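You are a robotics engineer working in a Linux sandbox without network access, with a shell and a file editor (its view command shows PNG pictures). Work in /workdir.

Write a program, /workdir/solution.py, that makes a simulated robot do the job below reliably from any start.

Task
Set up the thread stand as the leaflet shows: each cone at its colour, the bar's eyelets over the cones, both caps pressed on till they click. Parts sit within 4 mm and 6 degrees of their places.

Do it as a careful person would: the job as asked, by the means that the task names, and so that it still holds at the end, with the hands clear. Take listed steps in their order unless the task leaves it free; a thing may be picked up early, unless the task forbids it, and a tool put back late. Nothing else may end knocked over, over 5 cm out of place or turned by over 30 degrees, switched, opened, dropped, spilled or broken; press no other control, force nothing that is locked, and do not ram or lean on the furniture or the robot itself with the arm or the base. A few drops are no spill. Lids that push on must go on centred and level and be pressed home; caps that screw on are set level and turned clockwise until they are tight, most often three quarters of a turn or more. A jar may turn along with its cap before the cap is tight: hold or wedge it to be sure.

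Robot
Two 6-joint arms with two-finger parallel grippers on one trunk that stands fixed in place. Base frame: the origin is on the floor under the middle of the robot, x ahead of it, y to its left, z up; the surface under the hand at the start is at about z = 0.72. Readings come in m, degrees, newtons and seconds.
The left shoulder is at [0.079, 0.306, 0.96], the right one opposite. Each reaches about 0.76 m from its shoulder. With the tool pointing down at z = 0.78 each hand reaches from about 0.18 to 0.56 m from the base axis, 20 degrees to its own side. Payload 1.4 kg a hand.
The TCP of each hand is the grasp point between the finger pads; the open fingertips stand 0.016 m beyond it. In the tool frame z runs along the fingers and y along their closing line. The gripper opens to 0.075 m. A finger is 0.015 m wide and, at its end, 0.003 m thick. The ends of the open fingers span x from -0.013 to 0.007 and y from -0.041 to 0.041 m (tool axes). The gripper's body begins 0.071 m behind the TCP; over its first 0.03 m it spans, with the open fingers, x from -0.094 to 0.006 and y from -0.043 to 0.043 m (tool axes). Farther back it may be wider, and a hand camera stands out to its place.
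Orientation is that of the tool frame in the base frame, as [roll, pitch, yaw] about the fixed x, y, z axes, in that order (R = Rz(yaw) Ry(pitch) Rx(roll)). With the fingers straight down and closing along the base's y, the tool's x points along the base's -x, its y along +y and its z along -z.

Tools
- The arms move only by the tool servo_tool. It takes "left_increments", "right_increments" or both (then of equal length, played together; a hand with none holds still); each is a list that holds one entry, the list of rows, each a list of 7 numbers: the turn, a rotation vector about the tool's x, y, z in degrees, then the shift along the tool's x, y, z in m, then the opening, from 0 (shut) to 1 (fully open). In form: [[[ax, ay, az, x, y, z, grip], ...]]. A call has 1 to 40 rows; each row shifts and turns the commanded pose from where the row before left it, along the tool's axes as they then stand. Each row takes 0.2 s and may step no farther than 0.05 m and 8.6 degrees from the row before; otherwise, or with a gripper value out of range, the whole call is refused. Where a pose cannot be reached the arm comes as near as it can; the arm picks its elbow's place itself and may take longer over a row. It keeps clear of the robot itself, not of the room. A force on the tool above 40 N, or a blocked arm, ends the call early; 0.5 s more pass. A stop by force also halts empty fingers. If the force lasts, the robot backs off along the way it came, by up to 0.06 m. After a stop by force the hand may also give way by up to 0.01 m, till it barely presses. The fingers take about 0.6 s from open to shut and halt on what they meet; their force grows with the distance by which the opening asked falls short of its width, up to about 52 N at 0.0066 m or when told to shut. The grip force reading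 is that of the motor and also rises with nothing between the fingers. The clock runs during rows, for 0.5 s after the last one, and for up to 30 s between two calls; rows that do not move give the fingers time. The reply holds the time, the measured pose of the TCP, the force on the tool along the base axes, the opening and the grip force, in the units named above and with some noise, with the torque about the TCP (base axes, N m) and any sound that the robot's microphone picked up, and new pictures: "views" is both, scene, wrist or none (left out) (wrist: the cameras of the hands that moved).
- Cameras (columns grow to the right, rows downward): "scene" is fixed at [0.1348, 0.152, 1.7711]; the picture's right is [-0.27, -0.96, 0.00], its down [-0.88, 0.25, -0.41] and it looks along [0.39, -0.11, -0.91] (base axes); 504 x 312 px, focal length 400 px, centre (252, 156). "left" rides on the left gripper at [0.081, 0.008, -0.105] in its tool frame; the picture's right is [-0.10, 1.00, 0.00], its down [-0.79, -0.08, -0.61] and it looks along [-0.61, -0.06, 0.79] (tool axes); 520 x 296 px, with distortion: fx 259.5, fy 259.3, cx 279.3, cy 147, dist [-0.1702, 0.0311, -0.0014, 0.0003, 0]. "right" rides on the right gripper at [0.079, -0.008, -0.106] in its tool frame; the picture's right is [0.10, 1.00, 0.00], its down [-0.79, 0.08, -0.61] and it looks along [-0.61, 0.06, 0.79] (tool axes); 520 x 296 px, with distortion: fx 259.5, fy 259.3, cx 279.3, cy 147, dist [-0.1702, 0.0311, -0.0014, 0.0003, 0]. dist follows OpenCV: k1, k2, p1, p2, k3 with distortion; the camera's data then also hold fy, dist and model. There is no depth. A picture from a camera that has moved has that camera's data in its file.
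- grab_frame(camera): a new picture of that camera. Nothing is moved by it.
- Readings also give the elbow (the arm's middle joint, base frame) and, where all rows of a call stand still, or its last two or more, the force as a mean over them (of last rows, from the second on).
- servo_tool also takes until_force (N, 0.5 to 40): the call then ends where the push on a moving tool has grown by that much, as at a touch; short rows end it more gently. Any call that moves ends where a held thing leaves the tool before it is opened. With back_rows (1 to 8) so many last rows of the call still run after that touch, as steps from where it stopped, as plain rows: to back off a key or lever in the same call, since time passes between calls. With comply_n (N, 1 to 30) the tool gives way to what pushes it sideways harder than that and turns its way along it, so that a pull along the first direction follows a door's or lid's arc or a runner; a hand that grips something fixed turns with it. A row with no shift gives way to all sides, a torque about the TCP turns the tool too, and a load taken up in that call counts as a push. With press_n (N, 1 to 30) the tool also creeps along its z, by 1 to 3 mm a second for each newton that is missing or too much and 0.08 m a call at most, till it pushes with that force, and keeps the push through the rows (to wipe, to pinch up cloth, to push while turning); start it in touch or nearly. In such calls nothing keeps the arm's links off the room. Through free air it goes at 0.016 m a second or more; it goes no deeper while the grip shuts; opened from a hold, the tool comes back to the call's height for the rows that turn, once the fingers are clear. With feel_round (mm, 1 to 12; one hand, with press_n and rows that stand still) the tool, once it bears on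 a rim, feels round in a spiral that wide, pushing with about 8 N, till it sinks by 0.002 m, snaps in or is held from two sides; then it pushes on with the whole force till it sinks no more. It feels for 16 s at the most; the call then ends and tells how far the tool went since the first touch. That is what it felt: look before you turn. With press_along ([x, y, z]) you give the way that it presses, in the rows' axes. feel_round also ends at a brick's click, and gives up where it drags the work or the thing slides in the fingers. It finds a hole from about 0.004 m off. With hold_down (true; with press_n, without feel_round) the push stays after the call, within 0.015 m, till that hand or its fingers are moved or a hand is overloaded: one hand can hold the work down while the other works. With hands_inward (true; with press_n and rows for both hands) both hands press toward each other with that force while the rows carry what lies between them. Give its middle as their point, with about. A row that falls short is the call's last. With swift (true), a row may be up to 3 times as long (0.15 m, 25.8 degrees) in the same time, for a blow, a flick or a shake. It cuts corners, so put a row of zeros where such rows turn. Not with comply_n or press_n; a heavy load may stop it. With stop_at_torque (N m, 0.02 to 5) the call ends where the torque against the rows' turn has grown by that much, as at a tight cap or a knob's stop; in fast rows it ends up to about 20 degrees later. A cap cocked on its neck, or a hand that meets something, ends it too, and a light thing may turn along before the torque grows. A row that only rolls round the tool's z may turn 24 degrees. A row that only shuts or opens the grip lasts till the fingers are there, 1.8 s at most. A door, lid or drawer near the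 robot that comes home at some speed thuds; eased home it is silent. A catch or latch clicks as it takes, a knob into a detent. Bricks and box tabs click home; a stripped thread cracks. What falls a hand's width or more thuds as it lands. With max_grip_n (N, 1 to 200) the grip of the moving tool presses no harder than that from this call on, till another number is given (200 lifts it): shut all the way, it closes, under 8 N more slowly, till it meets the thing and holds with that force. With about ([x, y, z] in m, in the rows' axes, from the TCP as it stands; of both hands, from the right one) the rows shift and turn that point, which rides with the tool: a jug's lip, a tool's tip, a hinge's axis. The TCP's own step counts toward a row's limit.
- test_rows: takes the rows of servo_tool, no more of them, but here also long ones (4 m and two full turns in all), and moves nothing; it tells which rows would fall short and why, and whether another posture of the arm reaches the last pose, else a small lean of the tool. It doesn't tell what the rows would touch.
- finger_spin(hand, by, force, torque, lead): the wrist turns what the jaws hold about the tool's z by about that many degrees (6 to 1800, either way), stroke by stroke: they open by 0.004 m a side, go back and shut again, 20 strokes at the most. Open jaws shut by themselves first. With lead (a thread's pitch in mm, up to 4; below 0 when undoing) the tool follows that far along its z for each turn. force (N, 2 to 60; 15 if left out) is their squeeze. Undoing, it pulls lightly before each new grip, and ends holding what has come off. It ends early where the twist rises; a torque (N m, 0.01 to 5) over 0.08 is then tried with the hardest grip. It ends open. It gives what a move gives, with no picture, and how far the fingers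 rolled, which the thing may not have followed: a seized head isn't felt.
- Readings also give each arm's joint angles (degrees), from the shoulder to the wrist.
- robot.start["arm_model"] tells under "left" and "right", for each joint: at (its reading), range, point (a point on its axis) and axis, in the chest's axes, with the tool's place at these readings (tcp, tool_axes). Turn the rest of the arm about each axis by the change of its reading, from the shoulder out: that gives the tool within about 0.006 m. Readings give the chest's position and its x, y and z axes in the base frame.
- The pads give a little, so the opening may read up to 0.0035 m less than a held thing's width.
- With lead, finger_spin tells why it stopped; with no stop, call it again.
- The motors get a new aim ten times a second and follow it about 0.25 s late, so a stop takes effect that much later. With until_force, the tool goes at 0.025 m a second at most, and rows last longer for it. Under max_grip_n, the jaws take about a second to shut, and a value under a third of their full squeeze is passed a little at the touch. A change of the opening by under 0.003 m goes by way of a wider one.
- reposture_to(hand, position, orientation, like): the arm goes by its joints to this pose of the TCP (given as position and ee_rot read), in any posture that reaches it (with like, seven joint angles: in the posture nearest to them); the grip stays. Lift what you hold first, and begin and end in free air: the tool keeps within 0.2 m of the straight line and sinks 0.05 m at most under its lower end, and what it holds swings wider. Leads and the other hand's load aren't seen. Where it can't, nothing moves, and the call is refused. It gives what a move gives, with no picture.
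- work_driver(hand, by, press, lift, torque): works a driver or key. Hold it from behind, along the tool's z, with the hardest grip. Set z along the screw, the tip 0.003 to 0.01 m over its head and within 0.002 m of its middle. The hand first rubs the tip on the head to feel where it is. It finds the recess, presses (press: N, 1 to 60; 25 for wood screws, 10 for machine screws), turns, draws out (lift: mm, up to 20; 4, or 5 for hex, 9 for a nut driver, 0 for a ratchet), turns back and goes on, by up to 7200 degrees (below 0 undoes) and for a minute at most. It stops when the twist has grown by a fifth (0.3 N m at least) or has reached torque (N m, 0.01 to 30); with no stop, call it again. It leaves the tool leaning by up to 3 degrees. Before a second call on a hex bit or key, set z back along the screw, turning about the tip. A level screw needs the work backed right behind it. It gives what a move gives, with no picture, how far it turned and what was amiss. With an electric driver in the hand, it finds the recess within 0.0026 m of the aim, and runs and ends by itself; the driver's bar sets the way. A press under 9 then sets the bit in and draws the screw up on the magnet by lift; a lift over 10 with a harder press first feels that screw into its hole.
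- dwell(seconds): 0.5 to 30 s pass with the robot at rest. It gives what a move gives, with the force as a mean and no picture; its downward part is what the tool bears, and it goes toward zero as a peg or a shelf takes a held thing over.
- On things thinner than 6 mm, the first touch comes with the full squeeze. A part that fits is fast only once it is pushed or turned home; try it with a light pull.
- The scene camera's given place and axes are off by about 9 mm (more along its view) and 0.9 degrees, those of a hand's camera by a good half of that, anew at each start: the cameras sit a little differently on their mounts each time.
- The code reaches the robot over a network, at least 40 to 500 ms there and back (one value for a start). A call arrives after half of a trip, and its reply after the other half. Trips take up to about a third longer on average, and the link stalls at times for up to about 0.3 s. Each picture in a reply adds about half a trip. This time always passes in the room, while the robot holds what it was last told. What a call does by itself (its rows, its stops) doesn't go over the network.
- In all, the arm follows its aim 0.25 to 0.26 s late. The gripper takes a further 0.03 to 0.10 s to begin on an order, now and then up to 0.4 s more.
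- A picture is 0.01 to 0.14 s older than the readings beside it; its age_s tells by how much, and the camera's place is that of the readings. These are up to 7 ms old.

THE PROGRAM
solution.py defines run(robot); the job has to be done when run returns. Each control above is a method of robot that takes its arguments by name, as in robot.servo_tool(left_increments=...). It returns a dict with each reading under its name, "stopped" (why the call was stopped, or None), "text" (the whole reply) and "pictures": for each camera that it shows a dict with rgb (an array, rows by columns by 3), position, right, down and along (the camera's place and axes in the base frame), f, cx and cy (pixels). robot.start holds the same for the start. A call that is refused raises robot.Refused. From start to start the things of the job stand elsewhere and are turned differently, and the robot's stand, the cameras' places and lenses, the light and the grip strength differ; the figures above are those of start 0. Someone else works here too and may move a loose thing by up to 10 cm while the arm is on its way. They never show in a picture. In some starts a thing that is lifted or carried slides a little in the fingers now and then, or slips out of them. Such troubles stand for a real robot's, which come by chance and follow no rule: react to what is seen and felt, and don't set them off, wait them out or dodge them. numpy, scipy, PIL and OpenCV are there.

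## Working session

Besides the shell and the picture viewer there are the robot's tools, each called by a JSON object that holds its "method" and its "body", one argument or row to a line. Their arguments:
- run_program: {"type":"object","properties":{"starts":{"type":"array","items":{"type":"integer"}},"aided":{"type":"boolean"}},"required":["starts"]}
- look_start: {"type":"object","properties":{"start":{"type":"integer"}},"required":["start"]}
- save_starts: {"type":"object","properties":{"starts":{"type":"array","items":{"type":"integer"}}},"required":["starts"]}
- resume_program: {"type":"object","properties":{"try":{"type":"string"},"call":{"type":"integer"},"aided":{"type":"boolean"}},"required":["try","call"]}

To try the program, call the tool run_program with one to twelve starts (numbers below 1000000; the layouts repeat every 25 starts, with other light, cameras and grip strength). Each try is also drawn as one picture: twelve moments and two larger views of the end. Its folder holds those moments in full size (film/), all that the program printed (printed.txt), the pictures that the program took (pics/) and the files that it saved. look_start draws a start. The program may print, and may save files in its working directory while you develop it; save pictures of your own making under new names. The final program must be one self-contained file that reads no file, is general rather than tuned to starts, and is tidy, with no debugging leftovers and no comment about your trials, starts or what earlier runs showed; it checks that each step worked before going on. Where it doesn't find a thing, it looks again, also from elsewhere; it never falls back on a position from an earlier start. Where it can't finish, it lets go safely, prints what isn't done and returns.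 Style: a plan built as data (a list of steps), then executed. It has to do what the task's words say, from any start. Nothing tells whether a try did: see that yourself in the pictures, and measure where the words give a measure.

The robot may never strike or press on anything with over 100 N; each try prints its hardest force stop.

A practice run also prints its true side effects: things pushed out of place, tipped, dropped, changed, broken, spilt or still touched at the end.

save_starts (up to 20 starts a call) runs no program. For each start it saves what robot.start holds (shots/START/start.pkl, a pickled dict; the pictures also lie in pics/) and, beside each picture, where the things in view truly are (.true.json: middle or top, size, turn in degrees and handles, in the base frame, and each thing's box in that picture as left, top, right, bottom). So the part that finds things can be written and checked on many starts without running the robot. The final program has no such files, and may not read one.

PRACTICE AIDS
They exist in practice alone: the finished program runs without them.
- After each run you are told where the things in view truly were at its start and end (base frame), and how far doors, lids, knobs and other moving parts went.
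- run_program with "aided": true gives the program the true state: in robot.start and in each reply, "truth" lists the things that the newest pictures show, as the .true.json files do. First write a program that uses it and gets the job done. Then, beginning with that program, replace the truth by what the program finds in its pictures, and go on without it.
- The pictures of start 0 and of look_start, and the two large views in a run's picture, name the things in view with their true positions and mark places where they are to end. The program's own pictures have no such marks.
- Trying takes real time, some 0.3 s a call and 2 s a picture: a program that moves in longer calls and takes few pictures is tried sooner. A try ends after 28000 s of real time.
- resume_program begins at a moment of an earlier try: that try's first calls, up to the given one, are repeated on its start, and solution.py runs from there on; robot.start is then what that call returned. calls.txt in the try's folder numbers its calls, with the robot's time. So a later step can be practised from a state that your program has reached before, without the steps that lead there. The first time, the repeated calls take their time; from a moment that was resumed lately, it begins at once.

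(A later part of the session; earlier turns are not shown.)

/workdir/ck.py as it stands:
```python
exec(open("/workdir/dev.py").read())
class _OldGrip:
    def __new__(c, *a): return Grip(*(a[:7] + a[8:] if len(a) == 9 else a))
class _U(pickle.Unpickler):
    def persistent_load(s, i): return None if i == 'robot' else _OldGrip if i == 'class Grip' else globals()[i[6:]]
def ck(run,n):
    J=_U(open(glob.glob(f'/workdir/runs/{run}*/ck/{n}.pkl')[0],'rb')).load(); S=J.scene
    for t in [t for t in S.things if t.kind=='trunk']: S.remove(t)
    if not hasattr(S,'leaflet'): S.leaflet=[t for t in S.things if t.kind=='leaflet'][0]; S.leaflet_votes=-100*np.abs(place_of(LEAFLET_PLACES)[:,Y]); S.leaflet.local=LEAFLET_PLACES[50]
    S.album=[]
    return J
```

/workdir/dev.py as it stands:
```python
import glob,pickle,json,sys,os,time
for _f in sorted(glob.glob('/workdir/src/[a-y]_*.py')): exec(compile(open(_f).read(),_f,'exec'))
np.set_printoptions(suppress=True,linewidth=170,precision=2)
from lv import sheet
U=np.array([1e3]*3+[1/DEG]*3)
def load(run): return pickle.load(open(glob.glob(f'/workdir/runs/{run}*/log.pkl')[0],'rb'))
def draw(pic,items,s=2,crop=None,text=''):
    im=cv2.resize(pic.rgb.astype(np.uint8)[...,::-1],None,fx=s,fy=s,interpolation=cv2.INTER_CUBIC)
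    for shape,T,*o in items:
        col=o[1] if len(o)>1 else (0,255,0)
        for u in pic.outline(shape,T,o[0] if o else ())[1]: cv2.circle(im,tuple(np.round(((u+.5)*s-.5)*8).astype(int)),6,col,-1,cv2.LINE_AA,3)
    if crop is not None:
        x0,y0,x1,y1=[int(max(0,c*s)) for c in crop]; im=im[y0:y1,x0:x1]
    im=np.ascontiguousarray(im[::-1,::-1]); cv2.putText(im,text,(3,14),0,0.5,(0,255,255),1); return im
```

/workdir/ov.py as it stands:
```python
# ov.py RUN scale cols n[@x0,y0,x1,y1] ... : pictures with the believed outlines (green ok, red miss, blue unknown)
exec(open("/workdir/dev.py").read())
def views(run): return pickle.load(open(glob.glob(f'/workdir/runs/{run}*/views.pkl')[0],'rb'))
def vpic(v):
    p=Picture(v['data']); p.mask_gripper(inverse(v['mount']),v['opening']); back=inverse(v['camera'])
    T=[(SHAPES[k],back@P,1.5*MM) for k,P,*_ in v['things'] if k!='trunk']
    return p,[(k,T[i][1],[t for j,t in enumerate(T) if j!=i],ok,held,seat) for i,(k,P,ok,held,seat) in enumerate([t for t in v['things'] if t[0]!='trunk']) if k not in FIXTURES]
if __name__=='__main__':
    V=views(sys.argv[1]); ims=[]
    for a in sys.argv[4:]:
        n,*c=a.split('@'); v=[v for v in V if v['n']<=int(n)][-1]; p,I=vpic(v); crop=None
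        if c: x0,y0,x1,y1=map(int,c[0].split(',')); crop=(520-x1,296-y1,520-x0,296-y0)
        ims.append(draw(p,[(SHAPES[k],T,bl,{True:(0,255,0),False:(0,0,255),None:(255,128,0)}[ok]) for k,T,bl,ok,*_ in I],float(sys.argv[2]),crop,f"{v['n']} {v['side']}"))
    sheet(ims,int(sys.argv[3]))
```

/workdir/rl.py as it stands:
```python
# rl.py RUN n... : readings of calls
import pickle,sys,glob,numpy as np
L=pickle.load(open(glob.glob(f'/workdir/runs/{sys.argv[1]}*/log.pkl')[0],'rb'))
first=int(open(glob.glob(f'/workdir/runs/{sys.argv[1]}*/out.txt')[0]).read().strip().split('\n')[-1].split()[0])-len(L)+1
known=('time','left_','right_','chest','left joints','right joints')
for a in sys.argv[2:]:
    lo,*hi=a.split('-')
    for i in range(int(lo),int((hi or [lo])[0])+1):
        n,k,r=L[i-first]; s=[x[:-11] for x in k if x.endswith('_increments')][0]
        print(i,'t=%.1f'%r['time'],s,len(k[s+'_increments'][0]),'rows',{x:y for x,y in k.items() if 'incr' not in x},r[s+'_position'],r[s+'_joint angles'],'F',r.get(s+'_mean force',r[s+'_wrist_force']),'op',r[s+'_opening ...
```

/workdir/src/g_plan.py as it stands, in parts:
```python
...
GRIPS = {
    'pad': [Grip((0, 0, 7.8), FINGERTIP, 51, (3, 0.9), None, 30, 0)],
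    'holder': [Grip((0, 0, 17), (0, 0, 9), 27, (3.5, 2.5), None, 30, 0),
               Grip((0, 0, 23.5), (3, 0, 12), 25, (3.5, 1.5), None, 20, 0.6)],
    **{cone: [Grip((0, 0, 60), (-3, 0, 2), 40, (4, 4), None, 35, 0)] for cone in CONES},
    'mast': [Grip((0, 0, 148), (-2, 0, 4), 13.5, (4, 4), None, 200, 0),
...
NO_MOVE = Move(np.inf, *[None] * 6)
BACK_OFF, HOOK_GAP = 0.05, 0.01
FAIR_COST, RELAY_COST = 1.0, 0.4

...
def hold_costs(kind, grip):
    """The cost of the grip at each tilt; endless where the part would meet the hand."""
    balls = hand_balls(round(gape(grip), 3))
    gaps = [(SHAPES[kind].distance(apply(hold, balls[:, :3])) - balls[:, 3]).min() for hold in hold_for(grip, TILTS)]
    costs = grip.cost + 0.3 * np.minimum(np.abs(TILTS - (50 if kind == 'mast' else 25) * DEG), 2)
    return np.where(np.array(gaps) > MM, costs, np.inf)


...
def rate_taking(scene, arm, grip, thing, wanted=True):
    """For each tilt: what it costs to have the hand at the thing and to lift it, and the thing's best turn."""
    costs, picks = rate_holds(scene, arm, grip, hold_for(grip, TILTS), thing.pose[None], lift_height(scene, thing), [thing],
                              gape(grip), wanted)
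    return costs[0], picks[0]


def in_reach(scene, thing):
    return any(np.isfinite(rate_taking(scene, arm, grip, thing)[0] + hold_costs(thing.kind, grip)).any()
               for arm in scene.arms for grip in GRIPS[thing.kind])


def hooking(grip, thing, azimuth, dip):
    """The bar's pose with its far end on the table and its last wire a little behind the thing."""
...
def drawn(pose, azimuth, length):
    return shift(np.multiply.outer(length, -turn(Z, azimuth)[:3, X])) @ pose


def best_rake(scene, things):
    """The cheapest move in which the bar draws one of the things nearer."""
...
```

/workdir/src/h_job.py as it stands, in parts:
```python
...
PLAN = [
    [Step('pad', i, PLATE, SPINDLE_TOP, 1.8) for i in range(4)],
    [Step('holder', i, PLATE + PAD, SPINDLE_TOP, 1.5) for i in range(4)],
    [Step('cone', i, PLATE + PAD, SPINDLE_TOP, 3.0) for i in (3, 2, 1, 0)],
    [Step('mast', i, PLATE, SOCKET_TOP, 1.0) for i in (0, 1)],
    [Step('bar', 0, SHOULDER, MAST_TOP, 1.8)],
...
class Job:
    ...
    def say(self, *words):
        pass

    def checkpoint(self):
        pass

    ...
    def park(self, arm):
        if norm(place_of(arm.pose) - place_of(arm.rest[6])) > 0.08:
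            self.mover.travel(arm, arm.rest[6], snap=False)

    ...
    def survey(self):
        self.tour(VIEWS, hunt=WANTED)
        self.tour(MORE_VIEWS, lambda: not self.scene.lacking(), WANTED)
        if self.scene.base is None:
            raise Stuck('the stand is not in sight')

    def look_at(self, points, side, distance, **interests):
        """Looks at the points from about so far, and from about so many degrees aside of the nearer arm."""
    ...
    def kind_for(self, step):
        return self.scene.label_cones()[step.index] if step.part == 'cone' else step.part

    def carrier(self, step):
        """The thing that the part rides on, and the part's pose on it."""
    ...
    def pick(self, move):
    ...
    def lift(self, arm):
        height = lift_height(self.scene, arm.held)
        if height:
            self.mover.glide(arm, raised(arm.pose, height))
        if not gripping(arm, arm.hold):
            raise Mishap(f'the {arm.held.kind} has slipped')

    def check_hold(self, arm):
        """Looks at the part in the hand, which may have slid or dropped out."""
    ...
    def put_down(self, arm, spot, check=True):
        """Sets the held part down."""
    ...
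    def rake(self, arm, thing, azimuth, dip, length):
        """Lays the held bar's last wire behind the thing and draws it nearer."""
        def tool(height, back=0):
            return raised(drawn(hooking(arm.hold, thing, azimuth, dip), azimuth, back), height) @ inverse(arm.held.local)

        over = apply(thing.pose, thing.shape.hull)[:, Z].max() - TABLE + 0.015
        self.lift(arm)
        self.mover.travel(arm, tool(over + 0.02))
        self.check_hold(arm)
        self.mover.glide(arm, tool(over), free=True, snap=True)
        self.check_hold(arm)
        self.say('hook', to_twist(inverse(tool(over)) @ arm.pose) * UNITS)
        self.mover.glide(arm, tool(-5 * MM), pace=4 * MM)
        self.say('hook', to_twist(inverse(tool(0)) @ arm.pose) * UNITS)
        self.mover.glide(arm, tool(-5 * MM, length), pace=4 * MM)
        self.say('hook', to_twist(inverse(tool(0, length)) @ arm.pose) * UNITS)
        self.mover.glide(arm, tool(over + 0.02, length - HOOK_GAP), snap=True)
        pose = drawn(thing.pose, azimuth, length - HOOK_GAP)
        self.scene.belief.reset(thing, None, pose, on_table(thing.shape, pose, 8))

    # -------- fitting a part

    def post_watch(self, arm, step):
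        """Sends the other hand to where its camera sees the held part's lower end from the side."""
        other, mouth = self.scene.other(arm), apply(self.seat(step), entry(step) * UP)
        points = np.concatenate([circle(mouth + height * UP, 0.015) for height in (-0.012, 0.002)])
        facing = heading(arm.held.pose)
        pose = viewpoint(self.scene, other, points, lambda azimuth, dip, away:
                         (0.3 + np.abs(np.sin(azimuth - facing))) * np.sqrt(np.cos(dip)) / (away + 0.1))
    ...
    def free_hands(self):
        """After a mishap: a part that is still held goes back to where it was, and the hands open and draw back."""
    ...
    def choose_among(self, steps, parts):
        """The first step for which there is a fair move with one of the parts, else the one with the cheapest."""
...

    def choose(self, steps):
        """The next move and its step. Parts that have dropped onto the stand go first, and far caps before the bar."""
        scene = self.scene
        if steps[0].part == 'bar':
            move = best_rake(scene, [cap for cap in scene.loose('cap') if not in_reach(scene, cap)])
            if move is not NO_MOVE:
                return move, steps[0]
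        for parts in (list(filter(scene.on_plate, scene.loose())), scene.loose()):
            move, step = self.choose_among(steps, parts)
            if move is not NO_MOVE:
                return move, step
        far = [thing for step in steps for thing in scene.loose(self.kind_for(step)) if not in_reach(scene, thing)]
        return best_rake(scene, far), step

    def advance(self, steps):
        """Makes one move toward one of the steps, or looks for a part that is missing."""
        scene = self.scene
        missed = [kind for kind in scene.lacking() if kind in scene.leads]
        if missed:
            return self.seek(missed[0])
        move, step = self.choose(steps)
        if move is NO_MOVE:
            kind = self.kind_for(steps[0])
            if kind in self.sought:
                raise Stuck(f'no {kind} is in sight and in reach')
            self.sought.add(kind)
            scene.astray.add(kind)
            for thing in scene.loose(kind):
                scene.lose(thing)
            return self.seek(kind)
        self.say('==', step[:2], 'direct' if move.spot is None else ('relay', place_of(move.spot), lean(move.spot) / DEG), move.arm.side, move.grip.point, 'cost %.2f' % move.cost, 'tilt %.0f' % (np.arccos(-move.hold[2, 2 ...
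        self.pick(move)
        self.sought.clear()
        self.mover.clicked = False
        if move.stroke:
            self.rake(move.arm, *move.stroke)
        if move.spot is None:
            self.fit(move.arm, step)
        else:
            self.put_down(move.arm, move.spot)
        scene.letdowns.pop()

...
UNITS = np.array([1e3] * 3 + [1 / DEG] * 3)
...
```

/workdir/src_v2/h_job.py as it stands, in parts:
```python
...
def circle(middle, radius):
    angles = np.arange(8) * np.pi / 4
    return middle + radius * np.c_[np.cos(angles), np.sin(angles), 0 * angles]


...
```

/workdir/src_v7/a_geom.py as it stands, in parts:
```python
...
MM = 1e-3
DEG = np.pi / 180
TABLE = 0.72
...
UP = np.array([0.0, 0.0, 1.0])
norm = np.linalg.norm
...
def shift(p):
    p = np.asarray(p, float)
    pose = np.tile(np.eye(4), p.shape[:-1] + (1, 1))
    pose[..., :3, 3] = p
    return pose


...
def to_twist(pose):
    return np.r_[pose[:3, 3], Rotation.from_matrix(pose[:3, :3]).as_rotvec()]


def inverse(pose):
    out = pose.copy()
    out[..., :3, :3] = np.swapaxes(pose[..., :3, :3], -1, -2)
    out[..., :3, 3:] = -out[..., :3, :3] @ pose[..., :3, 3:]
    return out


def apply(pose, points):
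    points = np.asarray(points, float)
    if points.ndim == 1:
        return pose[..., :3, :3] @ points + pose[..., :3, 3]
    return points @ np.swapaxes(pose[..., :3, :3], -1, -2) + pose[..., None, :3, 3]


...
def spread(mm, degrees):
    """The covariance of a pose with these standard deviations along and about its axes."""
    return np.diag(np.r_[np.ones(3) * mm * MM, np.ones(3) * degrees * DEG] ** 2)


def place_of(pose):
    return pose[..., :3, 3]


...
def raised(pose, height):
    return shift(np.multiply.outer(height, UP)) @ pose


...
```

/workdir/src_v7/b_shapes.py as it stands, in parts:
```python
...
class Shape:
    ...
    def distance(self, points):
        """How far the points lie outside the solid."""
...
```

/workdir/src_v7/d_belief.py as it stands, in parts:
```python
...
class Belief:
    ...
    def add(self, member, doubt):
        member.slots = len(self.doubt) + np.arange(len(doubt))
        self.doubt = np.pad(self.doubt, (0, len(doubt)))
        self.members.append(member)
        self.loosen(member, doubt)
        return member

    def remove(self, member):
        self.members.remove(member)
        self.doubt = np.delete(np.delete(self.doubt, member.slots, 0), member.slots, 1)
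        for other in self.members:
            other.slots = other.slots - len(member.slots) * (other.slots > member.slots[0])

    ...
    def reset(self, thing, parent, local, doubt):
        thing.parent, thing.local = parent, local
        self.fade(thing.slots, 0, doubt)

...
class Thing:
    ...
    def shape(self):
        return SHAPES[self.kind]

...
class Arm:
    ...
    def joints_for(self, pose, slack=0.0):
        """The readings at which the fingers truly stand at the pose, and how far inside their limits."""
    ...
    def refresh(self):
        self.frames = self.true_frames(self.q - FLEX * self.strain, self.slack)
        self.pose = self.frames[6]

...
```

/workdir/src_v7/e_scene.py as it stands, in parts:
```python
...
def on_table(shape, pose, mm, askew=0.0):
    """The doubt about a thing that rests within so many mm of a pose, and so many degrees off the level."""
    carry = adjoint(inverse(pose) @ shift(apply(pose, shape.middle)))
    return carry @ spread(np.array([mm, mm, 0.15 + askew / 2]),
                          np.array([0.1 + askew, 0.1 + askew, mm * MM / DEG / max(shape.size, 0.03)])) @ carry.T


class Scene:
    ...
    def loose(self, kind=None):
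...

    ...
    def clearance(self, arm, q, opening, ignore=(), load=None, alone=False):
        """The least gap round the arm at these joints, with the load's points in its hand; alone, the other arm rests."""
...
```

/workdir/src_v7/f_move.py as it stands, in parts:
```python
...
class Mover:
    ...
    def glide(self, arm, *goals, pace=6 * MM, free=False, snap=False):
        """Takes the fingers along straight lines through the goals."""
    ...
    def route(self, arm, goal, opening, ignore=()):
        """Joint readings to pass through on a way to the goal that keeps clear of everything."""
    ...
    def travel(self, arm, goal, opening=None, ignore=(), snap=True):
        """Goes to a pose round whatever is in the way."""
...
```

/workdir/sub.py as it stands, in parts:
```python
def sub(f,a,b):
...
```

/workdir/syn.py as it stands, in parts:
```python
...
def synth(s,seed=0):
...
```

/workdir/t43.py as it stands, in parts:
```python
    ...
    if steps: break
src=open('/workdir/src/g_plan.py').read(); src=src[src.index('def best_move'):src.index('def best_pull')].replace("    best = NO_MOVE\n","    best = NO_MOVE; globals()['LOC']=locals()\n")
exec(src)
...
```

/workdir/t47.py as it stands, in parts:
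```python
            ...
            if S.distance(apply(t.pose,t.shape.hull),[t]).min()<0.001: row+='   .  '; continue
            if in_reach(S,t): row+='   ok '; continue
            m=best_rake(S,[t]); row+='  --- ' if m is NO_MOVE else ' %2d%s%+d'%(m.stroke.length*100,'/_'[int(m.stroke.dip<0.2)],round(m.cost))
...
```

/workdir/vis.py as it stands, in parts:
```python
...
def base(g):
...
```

```bash
cd /workdir; cat > t49.py <<'E'
import pickle,glob,re
for d in sorted(glob.glob('runs/0[12]*')):
    try: L=pickle.load(open(d+'/log.pkl','rb')); T=open(d+'/out.txt').read().strip().split('\n')
    except Exception: continue
    try: first=int(T[-1].split()[0])-len(L)+1
    except Exception: continue
    cur=None
    for l in T:
        w=l.split()
        if len(w)<2 or not w[0].isdigit(): continue
        if w[1]=='==':
            if cur and cur['e']<27: print(d[5:],cur['h'],'elbow %.0f'%cur['e'],cur['t'])
            cur=dict(h=l[:24],side='right' if ' right ' in l else 'left',e=99,t=[])
        elif cur and w[1]=='grasp':
            r=L[int(w[0])-first][2]; cur['e']=min(cur['e'],r[cur['side']+'_joint angles'][3]-13.8); cur['t'].append(re.sub(r'\s+',' ',l[l.index('['):l.index(']')+1]))
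        elif cur and w[1] in('opening','MISHAP'): cur['t'].append(' '.join(w[1:7])[:40])
    if cur and cur['e']<27: print(d[5:],cur['h'],'elbow %.0f'%cur['e'],cur['t'])
E
python t49.py | cut -c1-260
```

```text
016_start38 164 == ('holder', 2) dir elbow 25 ['[-1.21 0.96 -1.5 ]', 'opening 26.2']
017_start32 101 == ('holder', 3) dir elbow 18 ['[ 1.31 -0.53 2.32]', 'opening 26.3']
017_start44 47 == ('pad', 3) direct  elbow 20 ['[-1.55 0.1 0.5 ]', 'opening 49.0']
019_start34 15 == ('pad', 0) direct  elbow 27 ['[-1.05 1.33 0.31]', 'opening 50.9']
019_start37 214 == ('cap', 1) direct elbow 25 ['[4.59 1.09 3.79]', '[ 1.67 -0.05 0.3 ]', 'opening 18.8']
022_start34 133 == ('holder', 3) ('r elbow 17 ['[-5.3 2.54 -2.43]', 'MISHAP the fingers did not get']
022_start34 135 == ('holder', 3) ('r elbow 16 ['[-3.6 0.27 0.66]', 'opening 0.1', 'MISHAP the fingers missed the holder']
022_start34 140 == ('holder', 3) ('r elbow 17 ['[-8.58 -1.36 -9.27]', 'MISHAP the fingers did not get']
022_start34 142 == ('holder', 3) ('r elbow 15 ['[-6.59 0.91 -4.65]', 'MISHAP the fingers did not get']
023_start34 133 == ('holder', 3) ('r elbow 25 ['[-1.97 1.22 -1.33]', 'opening 27.2']
023_start34 141 == ('holder', 3) dir elbow 23 ['[-1.29 0.77 -1.02]', 'opening 24.099999999999998']
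024_start59 15 == ('pad', 0) direct  elbow 26 ['[1.37 0.98 0.8 ]', 'opening 51.1']
024_start59 148 == ('holder', 3) ('r elbow 22 ['[ 0.4 -2.24 -1.12]', 'opening 27.0']
024_start63 110 == ('holder', 3) dir elbow 26 ['[-1.44 -0.58 -2.58]', 'opening 26.5']
025_start107 91 == ('holder', 3) dire elbow 18 ['[1.34 1.16 1.29]', 'opening 26.4', 'MISHAP the held thing left the']
025_start107 209 == ('mast', 0) direc elbow 23 ['[-3.62 -9.3 -0.29]', 'MISHAP the mast is not where']
025_start107 220 == ('mast', 1) ('rel elbow 20 ['[-9.26 1.32 -1.34]', '[-1.41 -0.53 -0.79]', 'opening 0.0', 'MISHAP the fingers missed the mast']
025_start109 15 == ('pad', 0) direct  elbow 26 ['[0.64 0.12 2.29]', '[-1.3 -1.27 0.23]', 'opening 50.99999999999999']
025_start109 136 == ('holder', 3) ('r elbow 20 ['[0.19 0.61 0.97]', 'MISHAP stopped in row 2 (right']
025_start109 237 == ('cap', 0) direct elbow 15 ['[ 0.08 0.51 -1.56]', '[-2.12 -2.03 0.15]', 'opening 18.7', 'MISHAP the held thing left the']
026_start109 136 == ('holder', 3) ('r elbow 10 ['[0.12 0.8 2.72]', '[-0.15 -0.13 10.18]', 'MISHAP the way to the holder']
026_start109 142 == ('holder', 3) ('r elbow 16 ['[-1.08 1.01 -0.2 ]', 'opening 31.2', 'MISHAP stopped in row 3 (right']
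```

```bash
cd /workdir; cat > e4.py <<'E'
from sub import sub
sub('g_plan.py','''def in_reach(scene, thing):
    return any(np.isfinite(rate_taking(scene, arm, grip, thing)[0] + hold_costs(thing.kind, grip)).any()
               for arm in scene.arms for grip in GRIPS[thing.kind])
''','''def too_far(scene, thing):
    """Whether the thing lies on the table at the edge of the arms' reach, with no fair way to take it."""
    if thing.parent or min(norm(thing.middle - place_of(arm.root)) for arm in scene.arms) < EASY_REACH:
        return False
    return all((rate_taking(scene, arm, grip, thing)[0] + hold_costs(thing.kind, grip)).min() > 1.2 * FAIR_COST
               for arm in scene.arms for grip in GRIPS[thing.kind])
''')
sub('g_plan.py',"BACK_OFF, HOOK_GAP = 0.05, 0.01\n","BACK_OFF, HOOK_GAP, EASY_REACH = 0.05, 0.01, 0.65\n")
s=open('src/h_job.py').read(); a=s.index("    def choose(self"); b=s.index("    def advance(")
s=s[:a]+'''    def choose(self, steps):
        """The next move and its step. Parts that have dropped onto the stand go first, and far caps before the bar."""
        scene = self.scene
        move, step = self.choose_among(steps, list(filter(scene.on_plate, scene.loose())))
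        if move is NO_MOVE:
            move, step = self.choose_among(steps, scene.loose())
        kinds = ['cap'] if step.part == 'bar' else [self.kind_for(other) for other in steps if move.cost > FAIR_COST]
        raking = best_rake(scene, [thing for thing in scene.loose() if thing.kind in kinds and too_far(scene, thing)])
        return move if raking is NO_MOVE else raking, step

'''+s[b:]
open('src/h_job.py','w').write(s)
E
python e4.py; sed -i 's/if in_reach(S,t)/if not too_far(S,t)/' t47.py
cat > x6.py <<'E'

# rake the farthest pad, cap and holder, whether needed or not, then stop (experiment)
def _work(self):
    self.survey(); S=self.scene
    for kind in ('pad','cap','pad','holder'):
        for t in sorted(S.loose(kind),key=lambda t:-norm(t.middle-place_of(S.arms[0].root)))[:2]:
            m=best_rake(S,[t]) if norm(t.middle-place_of(S.arms[0].root))>0.56 else NO_MOVE
            if m is not NO_MOVE: break
        if m is NO_MOVE: continue
        self.checkpoint(); was=t.middle
        self.say('== RAKE',kind,was,m.arm.side,'tilt %.0f az %.0f dip %.0f len %.2f cost %.2f'%(np.arccos(-m.hold[2,2])/DEG,m.stroke.azimuth/DEG,m.stroke.dip/DEG,m.stroke.length,m.cost))
        try:
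            self.pick(m); self.rake(m.arm,*m.stroke); self.put_down(m.arm,m.spot); S.letdowns.pop(); exp=t.middle
            v=self.look_at(circle(t.middle,0.05),0,0.25,focus=t,shifts=[on_table(t.shape,t.pose,12)]).get(t)
            print('raked',kind,v,(t.middle-was)/MM,'off',(t.middle-exp)/MM)
        except Mishap as e: print('MISHAP',kind,e); self.free_hands()
    for arm in S.arms: self.park(arm)
Job.work=_work
E
python build.py x6.py
```

```text
(no output)
```

{"method": "run_program", "body": {
  "starts": [19,9,24,13]
}}

```text
start 19: the program ran to its end; ended at 154 s after 46 calls; force stops 0; side effects: none; picture: runs/028_start19/film.png
truly, at the start (base frame, m): cone pad middle [0.434, -0.179, 0.724], turned 31.0 degrees; cone holder middle [0.552, -0.493, 0.735], turned -120.0 degrees; thread cone middle [0.56, 0.184, 0.767], turned -150.0 degrees; cone pad middle [0.556, -0.361, 0.724], turned 159.0 degrees; cone holder middle [0.547, -0.252, 0.735], turned 133.0 degrees; thread cone middle [0.455, 0.27, 0.767], turned -177.0 degrees; cone pad middle [0.75, -0.3, 0.724], turned 11.0 degrees; cone holder middle [0.444, -0.334, 0.735], turned -172.0 degrees; thread cone middle [0.469, 0.193, 0.767], turned -71.0 degrees; cone pad middle [0.661, -0.419, 0.724], turned -18.0 degrees; cone holder middle [0.397, -0.465, 0.735], turned -125.0 degrees; thread cone middle [0.59, 0.268, 0.767], turned -131.0 degrees; mast middle [0.716, 0.31, 0.817], turned 22.0 degrees; mast middle [0.743, 0.243, 0.817], turned 22.0 degrees; guide bar middle [0.43, 0.011, 0.726], turned 79.0 degrees; mast cap middle [0.433, -0.256, 0.728], turned -44.0 degrees
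truly, at the end (base frame, m): cone pad middle [0.434, -0.179, 0.724], turned 31.0 degrees; cone holder middle [0.501, -0.482, 0.735], turned -126.0 degrees; thread cone middle [0.56, 0.184, 0.767], turned -150.0 degrees; cone pad middle [0.556, -0.361, 0.724], turned 159.0 degrees; cone holder middle [0.547, -0.252, 0.735], turned 133.0 degrees; thread cone middle [0.455, 0.27, 0.767], turned -177.0 degrees; cone pad middle [0.75, -0.3, 0.724], turned 11.0 degrees; cone holder middle [0.444, -0.334, 0.735], turned -172.0 degrees; thread cone middle [0.469, 0.193, 0.767], turned -71.0 degrees; cone pad middle [0.661, -0.419, 0.724], turned -18.0 degrees; cone holder middle [0.397, -0.465, 0.735], turned -125.0 degrees; thread cone middle [0.59, 0.268, 0.767], turned -131.0 degrees; mast middle [0.716, 0.31, 0.817], turned 22.0 degrees; mast middle [0.743, 0.243, 0.817], turned 22.0 degrees; guide bar middle [0.426, 0.011, 0.726], turned 80.0 degrees; mast cap middle [0.433, -0.256, 0.728], turned -44.0 degrees
MISHAP pad there is no free way
MISHAP pad there is no free way
raked holder True [-51.14  10.32   0.  ] off [ 7.72 -0.45  0.  ]

start 9: the program ran to its end; ended at 260 s after 62 calls; force stops 0; side effects: none; picture: runs/028_start9/film.png
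truly, at the start (base frame, m): cone pad middle [0.535, -0.139, 0.724], turned -65.0 degrees; cone holder middle [0.486, -0.331, 0.735], turned -167.0 degrees; thread cone middle [0.436, 0.327, 0.767], turned 113.0 degrees; cone pad middle [0.543, -0.399, 0.724], turned -49.0 degrees; cone holder middle [0.79, -0.354, 0.735], turned -28.0 degrees; thread cone middle [0.458, 0.432, 0.767], turned 102.0 degrees; cone pad middle [0.708, -0.249, 0.724], turned 44.0 degrees; cone holder middle [0.456, -0.141, 0.735], turned -168.0 degrees; thread cone middle [0.457, 0.245, 0.767], turned 115.0 degrees; cone pad middle [0.455, -0.253, 0.724], turned 3.0 degrees; cone holder middle [0.465, -0.394, 0.735], turned 22.0 degrees; thread cone middle [0.635, 0.387, 0.767], turned -130.0 degrees; mast middle [0.759, 0.42, 0.817], turned -25.0 degrees; mast middle [0.729, 0.355, 0.817], turned -25.0 degrees; guide bar middle [0.444, 0.07, 0.726], turned -90.0 degrees; mast cap middle [0.394, -0.354, 0.728], turned 66.0 degrees
truly, at the end (base frame, m): cone pad middle [0.535, -0.139, 0.724], turned -65.0 degrees; cone holder middle [0.486, -0.331, 0.735], turned -167.0 degrees; thread cone middle [0.436, 0.327, 0.767], turned 113.0 degrees; cone pad middle [0.543, -0.399, 0.724], turned -49.0 degrees; cone holder middle [0.732, -0.349, 0.735], turned -26.0 degrees; thread cone middle [0.458, 0.432, 0.767], turned 102.0 degrees; cone pad middle [0.555, -0.294, 0.724], turned 33.0 degrees; cone holder middle [0.456, -0.141, 0.735], turned -168.0 degrees; thread cone middle [0.457, 0.245, 0.767], turned 115.0 degrees; cone pad middle [0.455, -0.253, 0.724], turned 3.0 degrees; cone holder middle [0.465, -0.394, 0.735], turned 22.0 degrees; thread cone middle [0.635, 0.387, 0.767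], turned -130.0 degrees; mast middle [0.759, 0.42, 0.817], turned -25.0 degrees; mast middle [0.729, 0.355, 0.817], turned -25.0 degrees; guide bar middle [0.443, 0.071, 0.726], turned -90.0 degrees; mast cap middle [0.394, -0.354, 0.728], turned 66.0 degrees
raked pad True [-81.57 -22.6    0.  ] off [ 6.03 -1.42  0.  ]
raked pad True [-71.64 -20.4    0.01] off [ 6.78 -3.96  0.01]
raked holder True [-57.97   5.67  -0.01] off [ 1.82  0.26 -0.01]

start 24: the program ran to its end; ended at 195 s after 53 calls; force stops 0; side effects: none; picture: runs/028_start24/film.png
truly, at the start (base frame, m): cone pad middle [0.376, -0.311, 0.724], turned 141.0 degrees; cone holder middle [0.452, -0.309, 0.735], turned -81.0 degrees; thread cone middle [0.507, 0.209, 0.767], turned 72.0 degrees; cone pad middle [0.603, -0.313, 0.724], turned 46.0 degrees; cone holder middle [0.387, -0.444, 0.735], turned -138.0 degrees; thread cone middle [0.388, 0.282, 0.767], turned 69.0 degrees; cone pad middle [0.419, -0.222, 0.724], turned -7.0 degrees; cone holder middle [0.524, -0.481, 0.735], turned 110.0 degrees; thread cone middle [0.426, 0.198, 0.767], turned 35.0 degrees; cone pad middle [0.708, -0.465, 0.724], turned -8.0 degrees; cone holder middle [0.697, -0.302, 0.735], turned 5.0 degrees; thread cone middle [0.501, 0.324, 0.767], turned 11.0 degrees; mast middle [0.601, 0.313, 0.817], turned 16.0 degrees; mast middle [0.621, 0.243, 0.817], turned 16.0 degrees; guide bar middle [0.396, -0.039, 0.726], turned 95.0 degrees; mast cap middle [0.468, -0.362, 0.728], turned 148.0 degrees
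truly, at the end (base frame, m): cone pad middle [0.376, -0.311, 0.724], turned 141.0 degrees; cone holder middle [0.452, -0.309, 0.735], turned -81.0 degrees; thread cone middle [0.507, 0.209, 0.767], turned 72.0 degrees; cone pad middle [0.603, -0.313, 0.724], turned 46.0 degrees; cone holder middle [0.387, -0.444, 0.735], turned -138.0 degrees; thread cone middle [0.388, 0.282, 0.767], turned 69.0 degrees; cone pad middle [0.419, -0.222, 0.724], turned -7.0 degrees; cone holder middle [0.524, -0.481, 0.735], turned 110.0 degrees; thread cone middle [0.426, 0.198, 0.767], turned 35.0 degrees; cone pad middle [0.627, -0.441, 0.724], turned 0.0 degrees; cone holder middle [0.674, -0.308, 0.735], turned -6.0 degrees; thread cone middle [0.501, 0.324, 0.767], turned 11.0 degrees; mast middle [0.601, 0.313, 0.817], turned 16.0 degrees; mast middle [0.621, 0.243, 0.817], turned 16.0 degrees; guide bar middle [0.396, -0.042, 0.726], turned 94.0 degrees; mast cap middle [0.468, -0.362, 0.728], turned 148.0 degrees
MISHAP pad the bar has slipped
raked pad True [-81.68  22.36   0.01] off [5.74 0.95 0.  ]
raked holder True [-23.07  -6.2    0.01] off [5.13 4.26 0.01]

start 13: the program ran to its end; ended at 247 s after 58 calls; force stops 0; side effects: none; picture: runs/028_start13/film.png
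truly, at the start (base frame, m): cone pad middle [0.542, -0.227, 0.724], turned -6.0 degrees; cone holder middle [0.445, -0.313, 0.735], turned -15.0 degrees; thread cone middle [0.549, 0.332, 0.767], turned 54.0 degrees; cone pad middle [0.467, -0.386, 0.724], turned -122.0 degrees; cone holder middle [0.459, -0.159, 0.735], turned -57.0 degrees; thread cone middle [0.426, 0.374, 0.767], turned 22.0 degrees; cone pad middle [0.682, -0.266, 0.724], turned -34.0 degrees; cone holder middle [0.611, -0.206, 0.735], turned 112.0 degrees; thread cone middle [0.462, 0.21, 0.767], turned 16.0 degrees; cone pad middle [0.546, -0.139, 0.724], turned -24.0 degrees; cone holder middle [0.748, -0.197, 0.735], turned 100.0 degrees; thread cone middle [0.54, 0.418, 0.767], turned -35.0 degrees; mast middle [0.663, 0.43, 0.817], turned -8.0 degrees; mast middle [0.653, 0.358, 0.817], turned -8.0 degrees; guide bar middle [0.437, 0.029, 0.726], turned 95.0 degrees; mast cap middle [0.38, -0.37, 0.728], turned 83.0 degrees
truly, at the end (base frame, m): cone pad middle [0.542, -0.227, 0.724], turned -6.0 degrees; cone holder middle [0.445, -0.313, 0.735], turned -15.0 degrees; thread cone middle [0.549, 0.332, 0.767], turned 54.0 degrees; cone pad middle [0.467, -0.386, 0.724], turned -122.0 degrees; cone holder middle [0.459, -0.159, 0.735], turned -57.0 degrees; thread cone middle [0.426, 0.374, 0.767], turned 22.0 degrees; cone pad middle [0.618, -0.278, 0.724], turned -35.0 degrees; cone holder middle [0.611, -0.206, 0.735], turned 112.0 degrees; thread cone middle [0.462, 0.21, 0.767], turned 16.0 degrees; cone pad middle [0.546, -0.139, 0.724], turned -24.0 degrees; cone holder middle [0.692, -0.207, 0.735], turned 113.0 degrees; thread cone middle [0.54, 0.418, 0.767], turned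 -35.0 degrees; mast middle [0.663, 0.43, 0.817], turned -8.0 degrees; mast middle [0.653, 0.358, 0.817], turned -8.0 degrees; guide bar middle [0.434, 0.031, 0.726], turned 95.0 degrees; mast cap middle [0.38, -0.37, 0.728], turned 83.0 degrees
raked pad True [-39.59 -13.27   0.  ] off [ 6.48  6.17 -0.  ]
raked pad True [-24.4    0.53   0.  ] off [ 5.53  1.54 -0.  ]
raked holder True [-56.16  -9.89  -0.  ] off [ 3.22 -1.14 -0.  ]
```

```bash
cd /workdir; cat runs/028_start19/out.txt runs/028_start24/out.txt | grep -v " view " | cut -c1-200
```

```text
15 CHECKPOINT t=51 real=56
15 == RAKE pad [ 0.74 -0.29  0.72] right tilt 40 az 21 dip 18 len 0.10 cost -0.34
17 grasp off [ 1.71 -0.65 -0.23] strain 0.0
18 opening 21.4
21 lower [-0.5  -0.27  1.24]
23 CHECKPOINT t=74 real=80
23 == RAKE pad [ 0.74 -0.29  0.72] right tilt 48 az 21 dip 18 len 0.10 cost 0.31
25 grasp off [0.6  0.34 0.01] strain 0.0
26 opening 21.499999999999996
29 lower [-0.16 -0.17  1.57]
31 CHECKPOINT t=94 real=99
31 == RAKE holder [ 0.55 -0.48  0.73] right tilt 15 az -11 dip 18 len 0.07 cost 0.39
33 grasp off [1.15 1.49 1.43] strain 0.0
34 opening 21.1
36 held True [ 0.71  0.1   0.03  0.17 -0.85  0.42]
37 held True [-0.04  0.05  0.03  0.03 -0.02  0.01]
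37 hook [ 1.4  -0.07  3.74 -0.04  0.37  0.24]
38 hook [-3.74 -1.41  2.42  0.15 -0.66 -0.37]
39 hook [-5.61 -2.93  5.24  0.3  -1.39 -0.52]
41 held True [-0.03  0.05 -0.06  0.05  0.15 -0.  ]
42 lower [-2.98 -1.95  0.84]
45 look at [ 0.49 -0.47  0.73] right 0 [ 0.31 -0.4   0.93]
46 END real=164
15 CHECKPOINT t=50 real=57
15 == RAKE pad [ 0.7  -0.46  0.72] right tilt 30 az -14 dip 18 len 0.10 cost -0.48
17 grasp off [-1.43  1.48 -0.83] strain 0.0
18 opening 21.3
21 CHECKPOINT t=67 real=74
21 == RAKE pad [ 0.7  -0.46  0.72] right tilt 45 az -14 dip 18 len 0.10 cost -0.01
23 grasp off [-3.31 -1.31 -0.42] strain 0.0
24 grasp off [-0.   -0.79 -0.43] strain 0.0
25 opening 21.4
28 held True [ 0.27 -0.12 -0.06  0.02 -0.45  0.19]
29 held True [-0.07 -0.1   0.02 -0.01  0.03 -0.  ]
29 hook [ 4.52 -1.    2.27  0.3   0.64 -0.03]
30 hook [-1.87  0.9   3.46 -0.16 -0.73  0.13]
31 hook [-2.69 -1.58  4.96  0.24 -1.09 -0.15]
34 held True [-0.16 -0.13  0.02 -0.07 -0.03 -0.13]
35 lower [-1.44  0.59  1.51]
38 look at [ 0.62 -0.44  0.72] right 0 [ 0.46 -0.4   0.95]
38 CHECKPOINT t=133 real=144
38 == RAKE holder [ 0.69 -0.29  0.73] right tilt 45 az 20 dip 18 len 0.04 cost 1.25
40 grasp off [-1.71 -0.47 -0.56] strain 0.0
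41 opening 20.9
43 held True [-0.05  0.01 -0.13  0.01 -0.32 -0.01]
44 held True [-0.   -0.04 -0.04  0.01  0.09 -0.01]
44 hook [ 0.92 -0.46  1.44  0.05  0.3  -0.08]
45 hook [-1.88 -0.03  4.64 -0.19 -1.04 -0.26]
46 hook [-2.77 -1.38  4.57 -0.08 -1.04 -0.52]
48 held True [-0.11 -0.08  0.22 -0.17 -0.05 -0.09]
49 lower [-0.71 -0.52  0.97]
52 look at [ 0.66 -0.31  0.73] right 0 [ 0.47 -0.31  0.93]
53 END real=205
```

```bash
cd /workdir; python rl.py 028_start24 17-21 25-27| cut -c1-330; python ov.py 028_start24 1.5 2 17 21 22 28
```

```text
17 t=59.7 right 11 rows {'views': 'wrist'} [0.3766, -0.1231, 0.7419] [22.3, 33.8, 0.0, 122.6, 10.9, 61.0, -73.2] F [-0.3, -0.9, 2.0] op 0.0421 0.0 []
18 t=61.3 right 2 rows {'max_grip_n': 200, 'views': 'none'} [0.3767, -0.123, 0.7418] [22.3, 33.9, 0.0, 122.6, 10.9, 61.0, -73.2] F [-1.13, -0.88, 2.98] op 0.0213 56.3 []
19 t=63.7 right 9 rows {'views': 'none'} [0.3817, -0.1244, 0.7736] [22.0, 28.5, 0.0, 121.3, 16.8, 61.5, -73.4] F [0.4, 1.4, -3.9] op 0.0003 38.3 []
20 t=64.9 right 2 rows {'views': 'none'} [0.3827, -0.1244, 0.7746] [21.9, 28.5, 0.0, 121.0, 17.2, 61.5, -73.4] F [0.02, 0.52, -2.84] op 0.012 0.1 []
21 t=67.2 right 9 rows {'views': 'wrist'} [0.3848, -0.1335, 0.809] [20.3, 23.2, 0.0, 119.0, 25.3, 61.0, -75.0] F [-1.2, 1.6, -3.8] op 0.012 0.2 []
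25 t=80.1 right 2 rows {'max_grip_n': 200, 'views': 'none'} [0.3788, -0.1313, 0.7402] [14.4, 36.0, 0.0, 125.4, 6.1, 46.3, -78.8] F [0.3, -1.07, 3.56] op 0.0214 55.7 []
26 t=82.5 right 9 rows {'views': 'none'} [0.3827, -0.1337, 0.7702] [14.1, 30.5, 0.0, 124.4, 12.4, 46.8, -79.0] F [1.3, 0.8, -3.7] op 0.0214 56.1 []
27 t=92.3 right 40 rows {'views': 'none'} [0.5306, -0.3832, 0.8793] [-12.5, 30.8, 0.0, 91.2, 27.7, 84.6, 5.8] F [-8.3, 1.2, -2.2] op 0.0214 56.0 []
```

View /workdir/v/a.png

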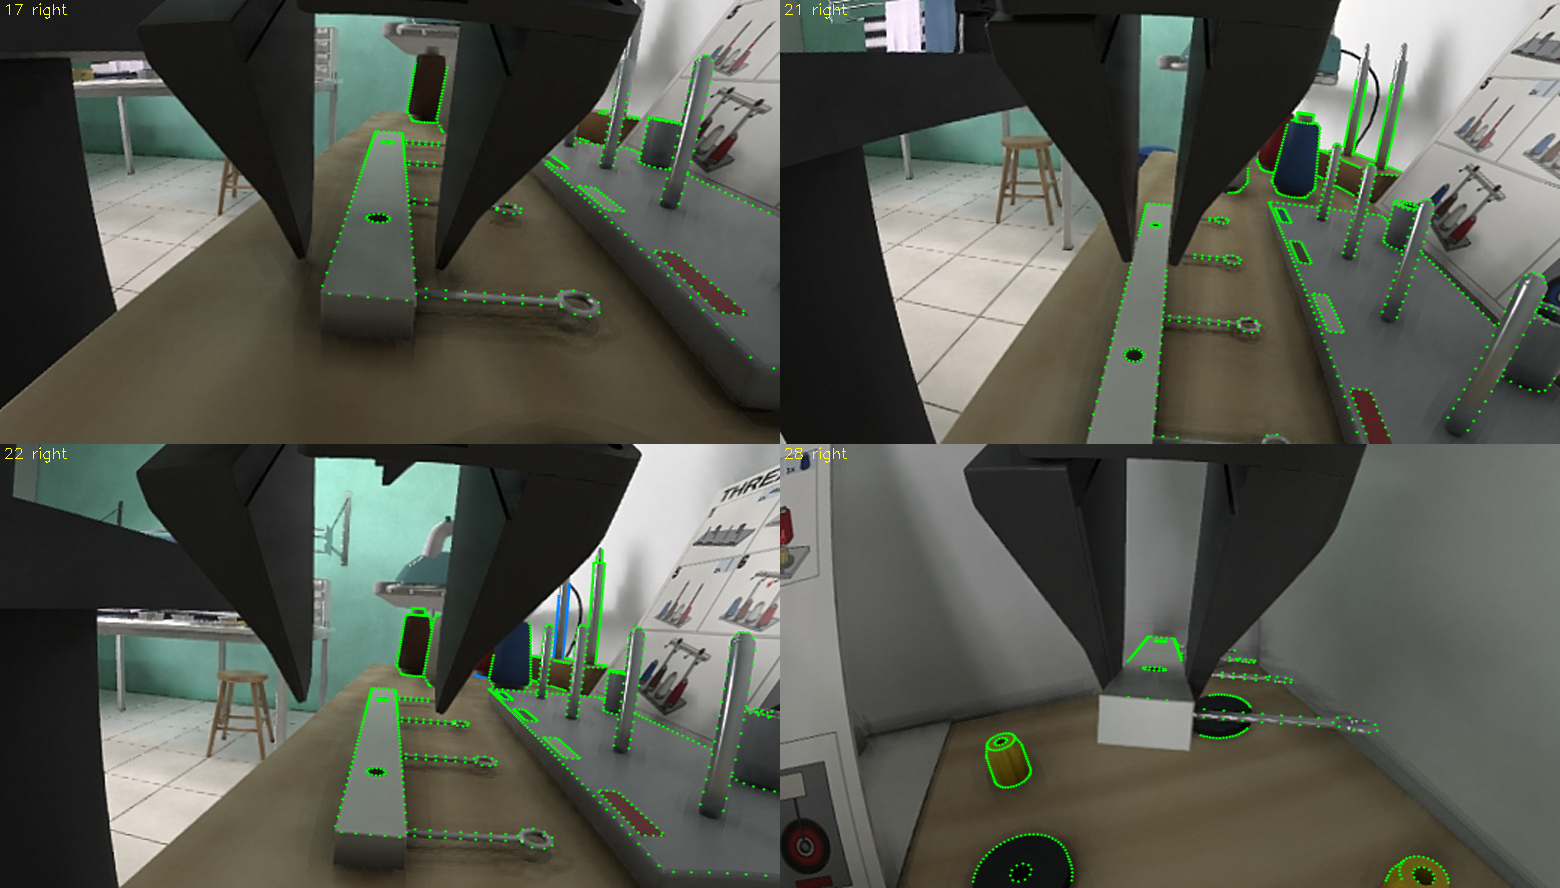

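```bash
cd /workdir; cat > t50.py <<'E'
exec(open("/workdir/ck.py").read())
J=ck(sys.argv[1],int(sys.argv[2])); S=J.scene
t=max(S.loose('pad'),key=lambda t:norm(t.middle-place_of(S.arms[0].root))); m=best_rake(S,[t]); arm=m.arm; bar=m.thing
arm.q=arm.joints_for(raised(bar.pose,0.03)@m.hold)[0]; arm.refresh(); bar.parent,bar.local=arm,inverse(m.hold); arm.held=bar; arm.opening=0.022
goal=raised(hooking(m.grip,*m.stroke[:3]),0.043)@m.hold; q,room=arm.joints_for(goal); load=apply(bar.local,bar.shape.hull)
print(arm.q/DEG,q/DEG,room/DEG,S.clearance(arm,np.array([arm.q,q]),0.022,(),load)/MM, 'left',place_of(S.arms[1].pose))
for pose in (arm.pose,goal):
    inward=(place_of(arm.root)-place_of(pose))*(1,1,0)
    for up in (0,0.03,0.06,0.1,0.15):
        qq,room=arm.joints_for(shift([up*UP+b*inward/norm(inward) for b in (0,0.05,0.1,0.17)])@pose); print(up,room/DEG,S.clearance(arm,qq,0.022,(),load)/MM)
try: print(np.array(J.mover.route(arm,q,0.022))/DEG)
except Mishap as e: print(e)
E
python t50.py 028_start19 15
```

```text
[ 25.94  31.6  110.3   11.9  -30.51 -43.78] [ -5.71  59.61  31.5   71.84 -16.24 -17.38] 17.49804691504657 [18. 18.] left [0.31 0.29 1.02]
0 [41.69 29.07 17.4   2.6 ] [18.   18.   18.    9.29]
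0.03 [42.95 30.5  19.1   5.02] [18.   18.   18.   10.49]
0.06 [45.02 32.81 21.79  8.62] [18.   18.   18.   11.38]
0.1 [48.98 37.14 26.72 14.81] [18.   18.   18.   12.13]
0.15 [49.58 44.39 34.68 24.14] [18. 18. 18. 18.]
0 [17.5  36.29 43.68 50.36] [18.    4.88 -0.42 18.  ]
0.03 [ 9.88 30.45 37.75 43.84] [14.11  2.08  9.85 18.  ]
0.06 [-4.6  24.13 31.59 37.28] [11.98  4.72 18.   18.  ]
0.1 [-57.3   14.61  22.91  28.45] [ 1.59  6.28 18.   18.  ]
0.15 [-57.3   -2.16  10.89  17.13] [ 6.24 18.   18.   18.  ]
there is no free way
```

```bash
cd /workdir; cat > e4.py <<'E'
from sub import sub
s=open('src/h_job.py').read(); a=s.index("        over = apply(thing.pose, thing.shape.hull)[:, Z].max() - TABLE + 0.015"); b=s.index("    # -------- fitting a part")
s=s[:a]+'''        over = apply(thing.pose, thing.shape.hull)[:, Z].max() - TABLE + 0.02
        self.lift(arm)
        self.mover.travel(arm, tool(over + 0.01, length))
        self.check_hold(arm)
        self.mover.glide(arm, tool(over), free=True, snap=True)
        self.check_hold(arm)
        self.say('hook', to_twist(inverse(tool(over)) @ arm.pose) * UNITS)
        for back in (0, length):
            self.mover.glide(arm, tool(-5 * MM, back), pace=4 * MM)
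            self.say('hook', to_twist(inverse(tool(0, back)) @ arm.pose) * UNITS)
        self.mover.glide(arm, tool(over + 0.01, length - HOOK_GAP))
        pose = drawn(thing.pose, azimuth, length - 1.5 * HOOK_GAP)
        self.scene.belief.reset(thing, None, pose, on_table(thing.shape, pose, 6))

'''+s[b:]
open('src/h_job.py','w').write(s)
E
python e4.py; cat > t51.py <<'E'
exec(open("/workdir/syn.py").read().split("if __name__=='__main__':\n    for s in")[0])
def routes(J,m):
    S=J.scene; arm,bar=m.arm,m.thing; keep=arm.q,bar.parent,bar.local; P=bar.pose; t=m.stroke.thing
    over=apply(t.pose,t.shape.hull)[:,Z].max()-TABLE+0.03
    qs=[arm.joints_for(p@m.hold)[0] for p in (raised(P,0.03),raised(drawn(hooking(m.grip,*m.stroke[:3]),m.stroke.azimuth,m.stroke.length),over))]
    bar.parent,bar.local=arm,inverse(m.hold); arm.held=bar; out=''; was=t.local
    for a,b in (qs,qs[::-1]):
        arm.q=a; arm.refresh()
        try: out+=str(len(J.mover.route(arm,b,0.022)))
        except Mishap: out+='X'
        t.local=drawn(was,m.stroke.azimuth,m.stroke.length-0.015)
    t.local=was; arm.q,bar.parent,bar.local=keep; arm.held=None; arm.refresh(); return out
for s in map(int,sys.argv[1:]):
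  for kind in ('pad','holder','cap'):
    J=synth(s,0); S=J.scene
    for stage in PLAN[:{'pad':0,'holder':2,'cap':4}[kind]]:
        for step in stage:
            t=S.loose(J.kind_for(step))[0]; t.parent,t.local=J.carrier(step); t.seat=step; J.seated[step.part,step.index]=t
    for t in S.loose(kind): S.remove(t)
    t=S.add(kind,None,np.eye(4),spread(0,0)); t.sightings=5
    for x in (0.235,0.21):
        row=''
        for y in np.arange(-0.25,-0.48,-0.044):
            t.local=S.base.pose@shift((x,y,0))
            if S.distance(apply(t.pose,t.shape.hull),[t]).min()<0.001: row+='  . '; continue
            m=best_rake(S,[t]); row+='  --' if m is NO_MOVE else '  '+routes(J,m)
        print(s,kind,x,row,flush=True)
E
(timeout 560 python t51.py 9 24 > v/r9.txt &  timeout 560 python t51.py 19 13 > v/r19.txt; wait); cat v/r9.txt v/r19.txt
```

```text
9 pad 0.235   33  33  33  --  .   --
9 pad 0.21   33  33  33  --  .   --
9 holder 0.235   33  33  33  33  33  --
9 holder 0.21   33  33  33  33  33  --
9 cap 0.235   33  33  33  33  33  --
9 cap 0.21   33  33  33  33  33  --
24 pad 0.235   --  --  33  33  33  --
24 pad 0.21   .   .   33  33  33  33
24 holder 0.235   33  33  33  33  33  22
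24 holder 0.21   33  33  33  33  33  22
24 cap 0.235   33  33  33  33  33  33
24 cap 0.21   33  33  33  33  33  33
19 pad 0.235   33  33  33  33  --  --
19 pad 0.21   33  33  33  33  33  33
19 holder 0.235   33  33  33  33  33  33
19 holder 0.21   33  33  33  33  33  22
19 cap 0.235   33  33  33  33  33  33
19 cap 0.21   33  33  33  33  33  33
13 pad 0.235   --  --  33  33  33  --
13 pad 0.21   .   .   33  33  33  33
13 holder 0.235   33  33  33  22  22  33
13 holder 0.21   33  33  22  22  22  22
13 cap 0.235   33  33  33  33  33  33
13 cap 0.21   33  33  33  33  33  33
```

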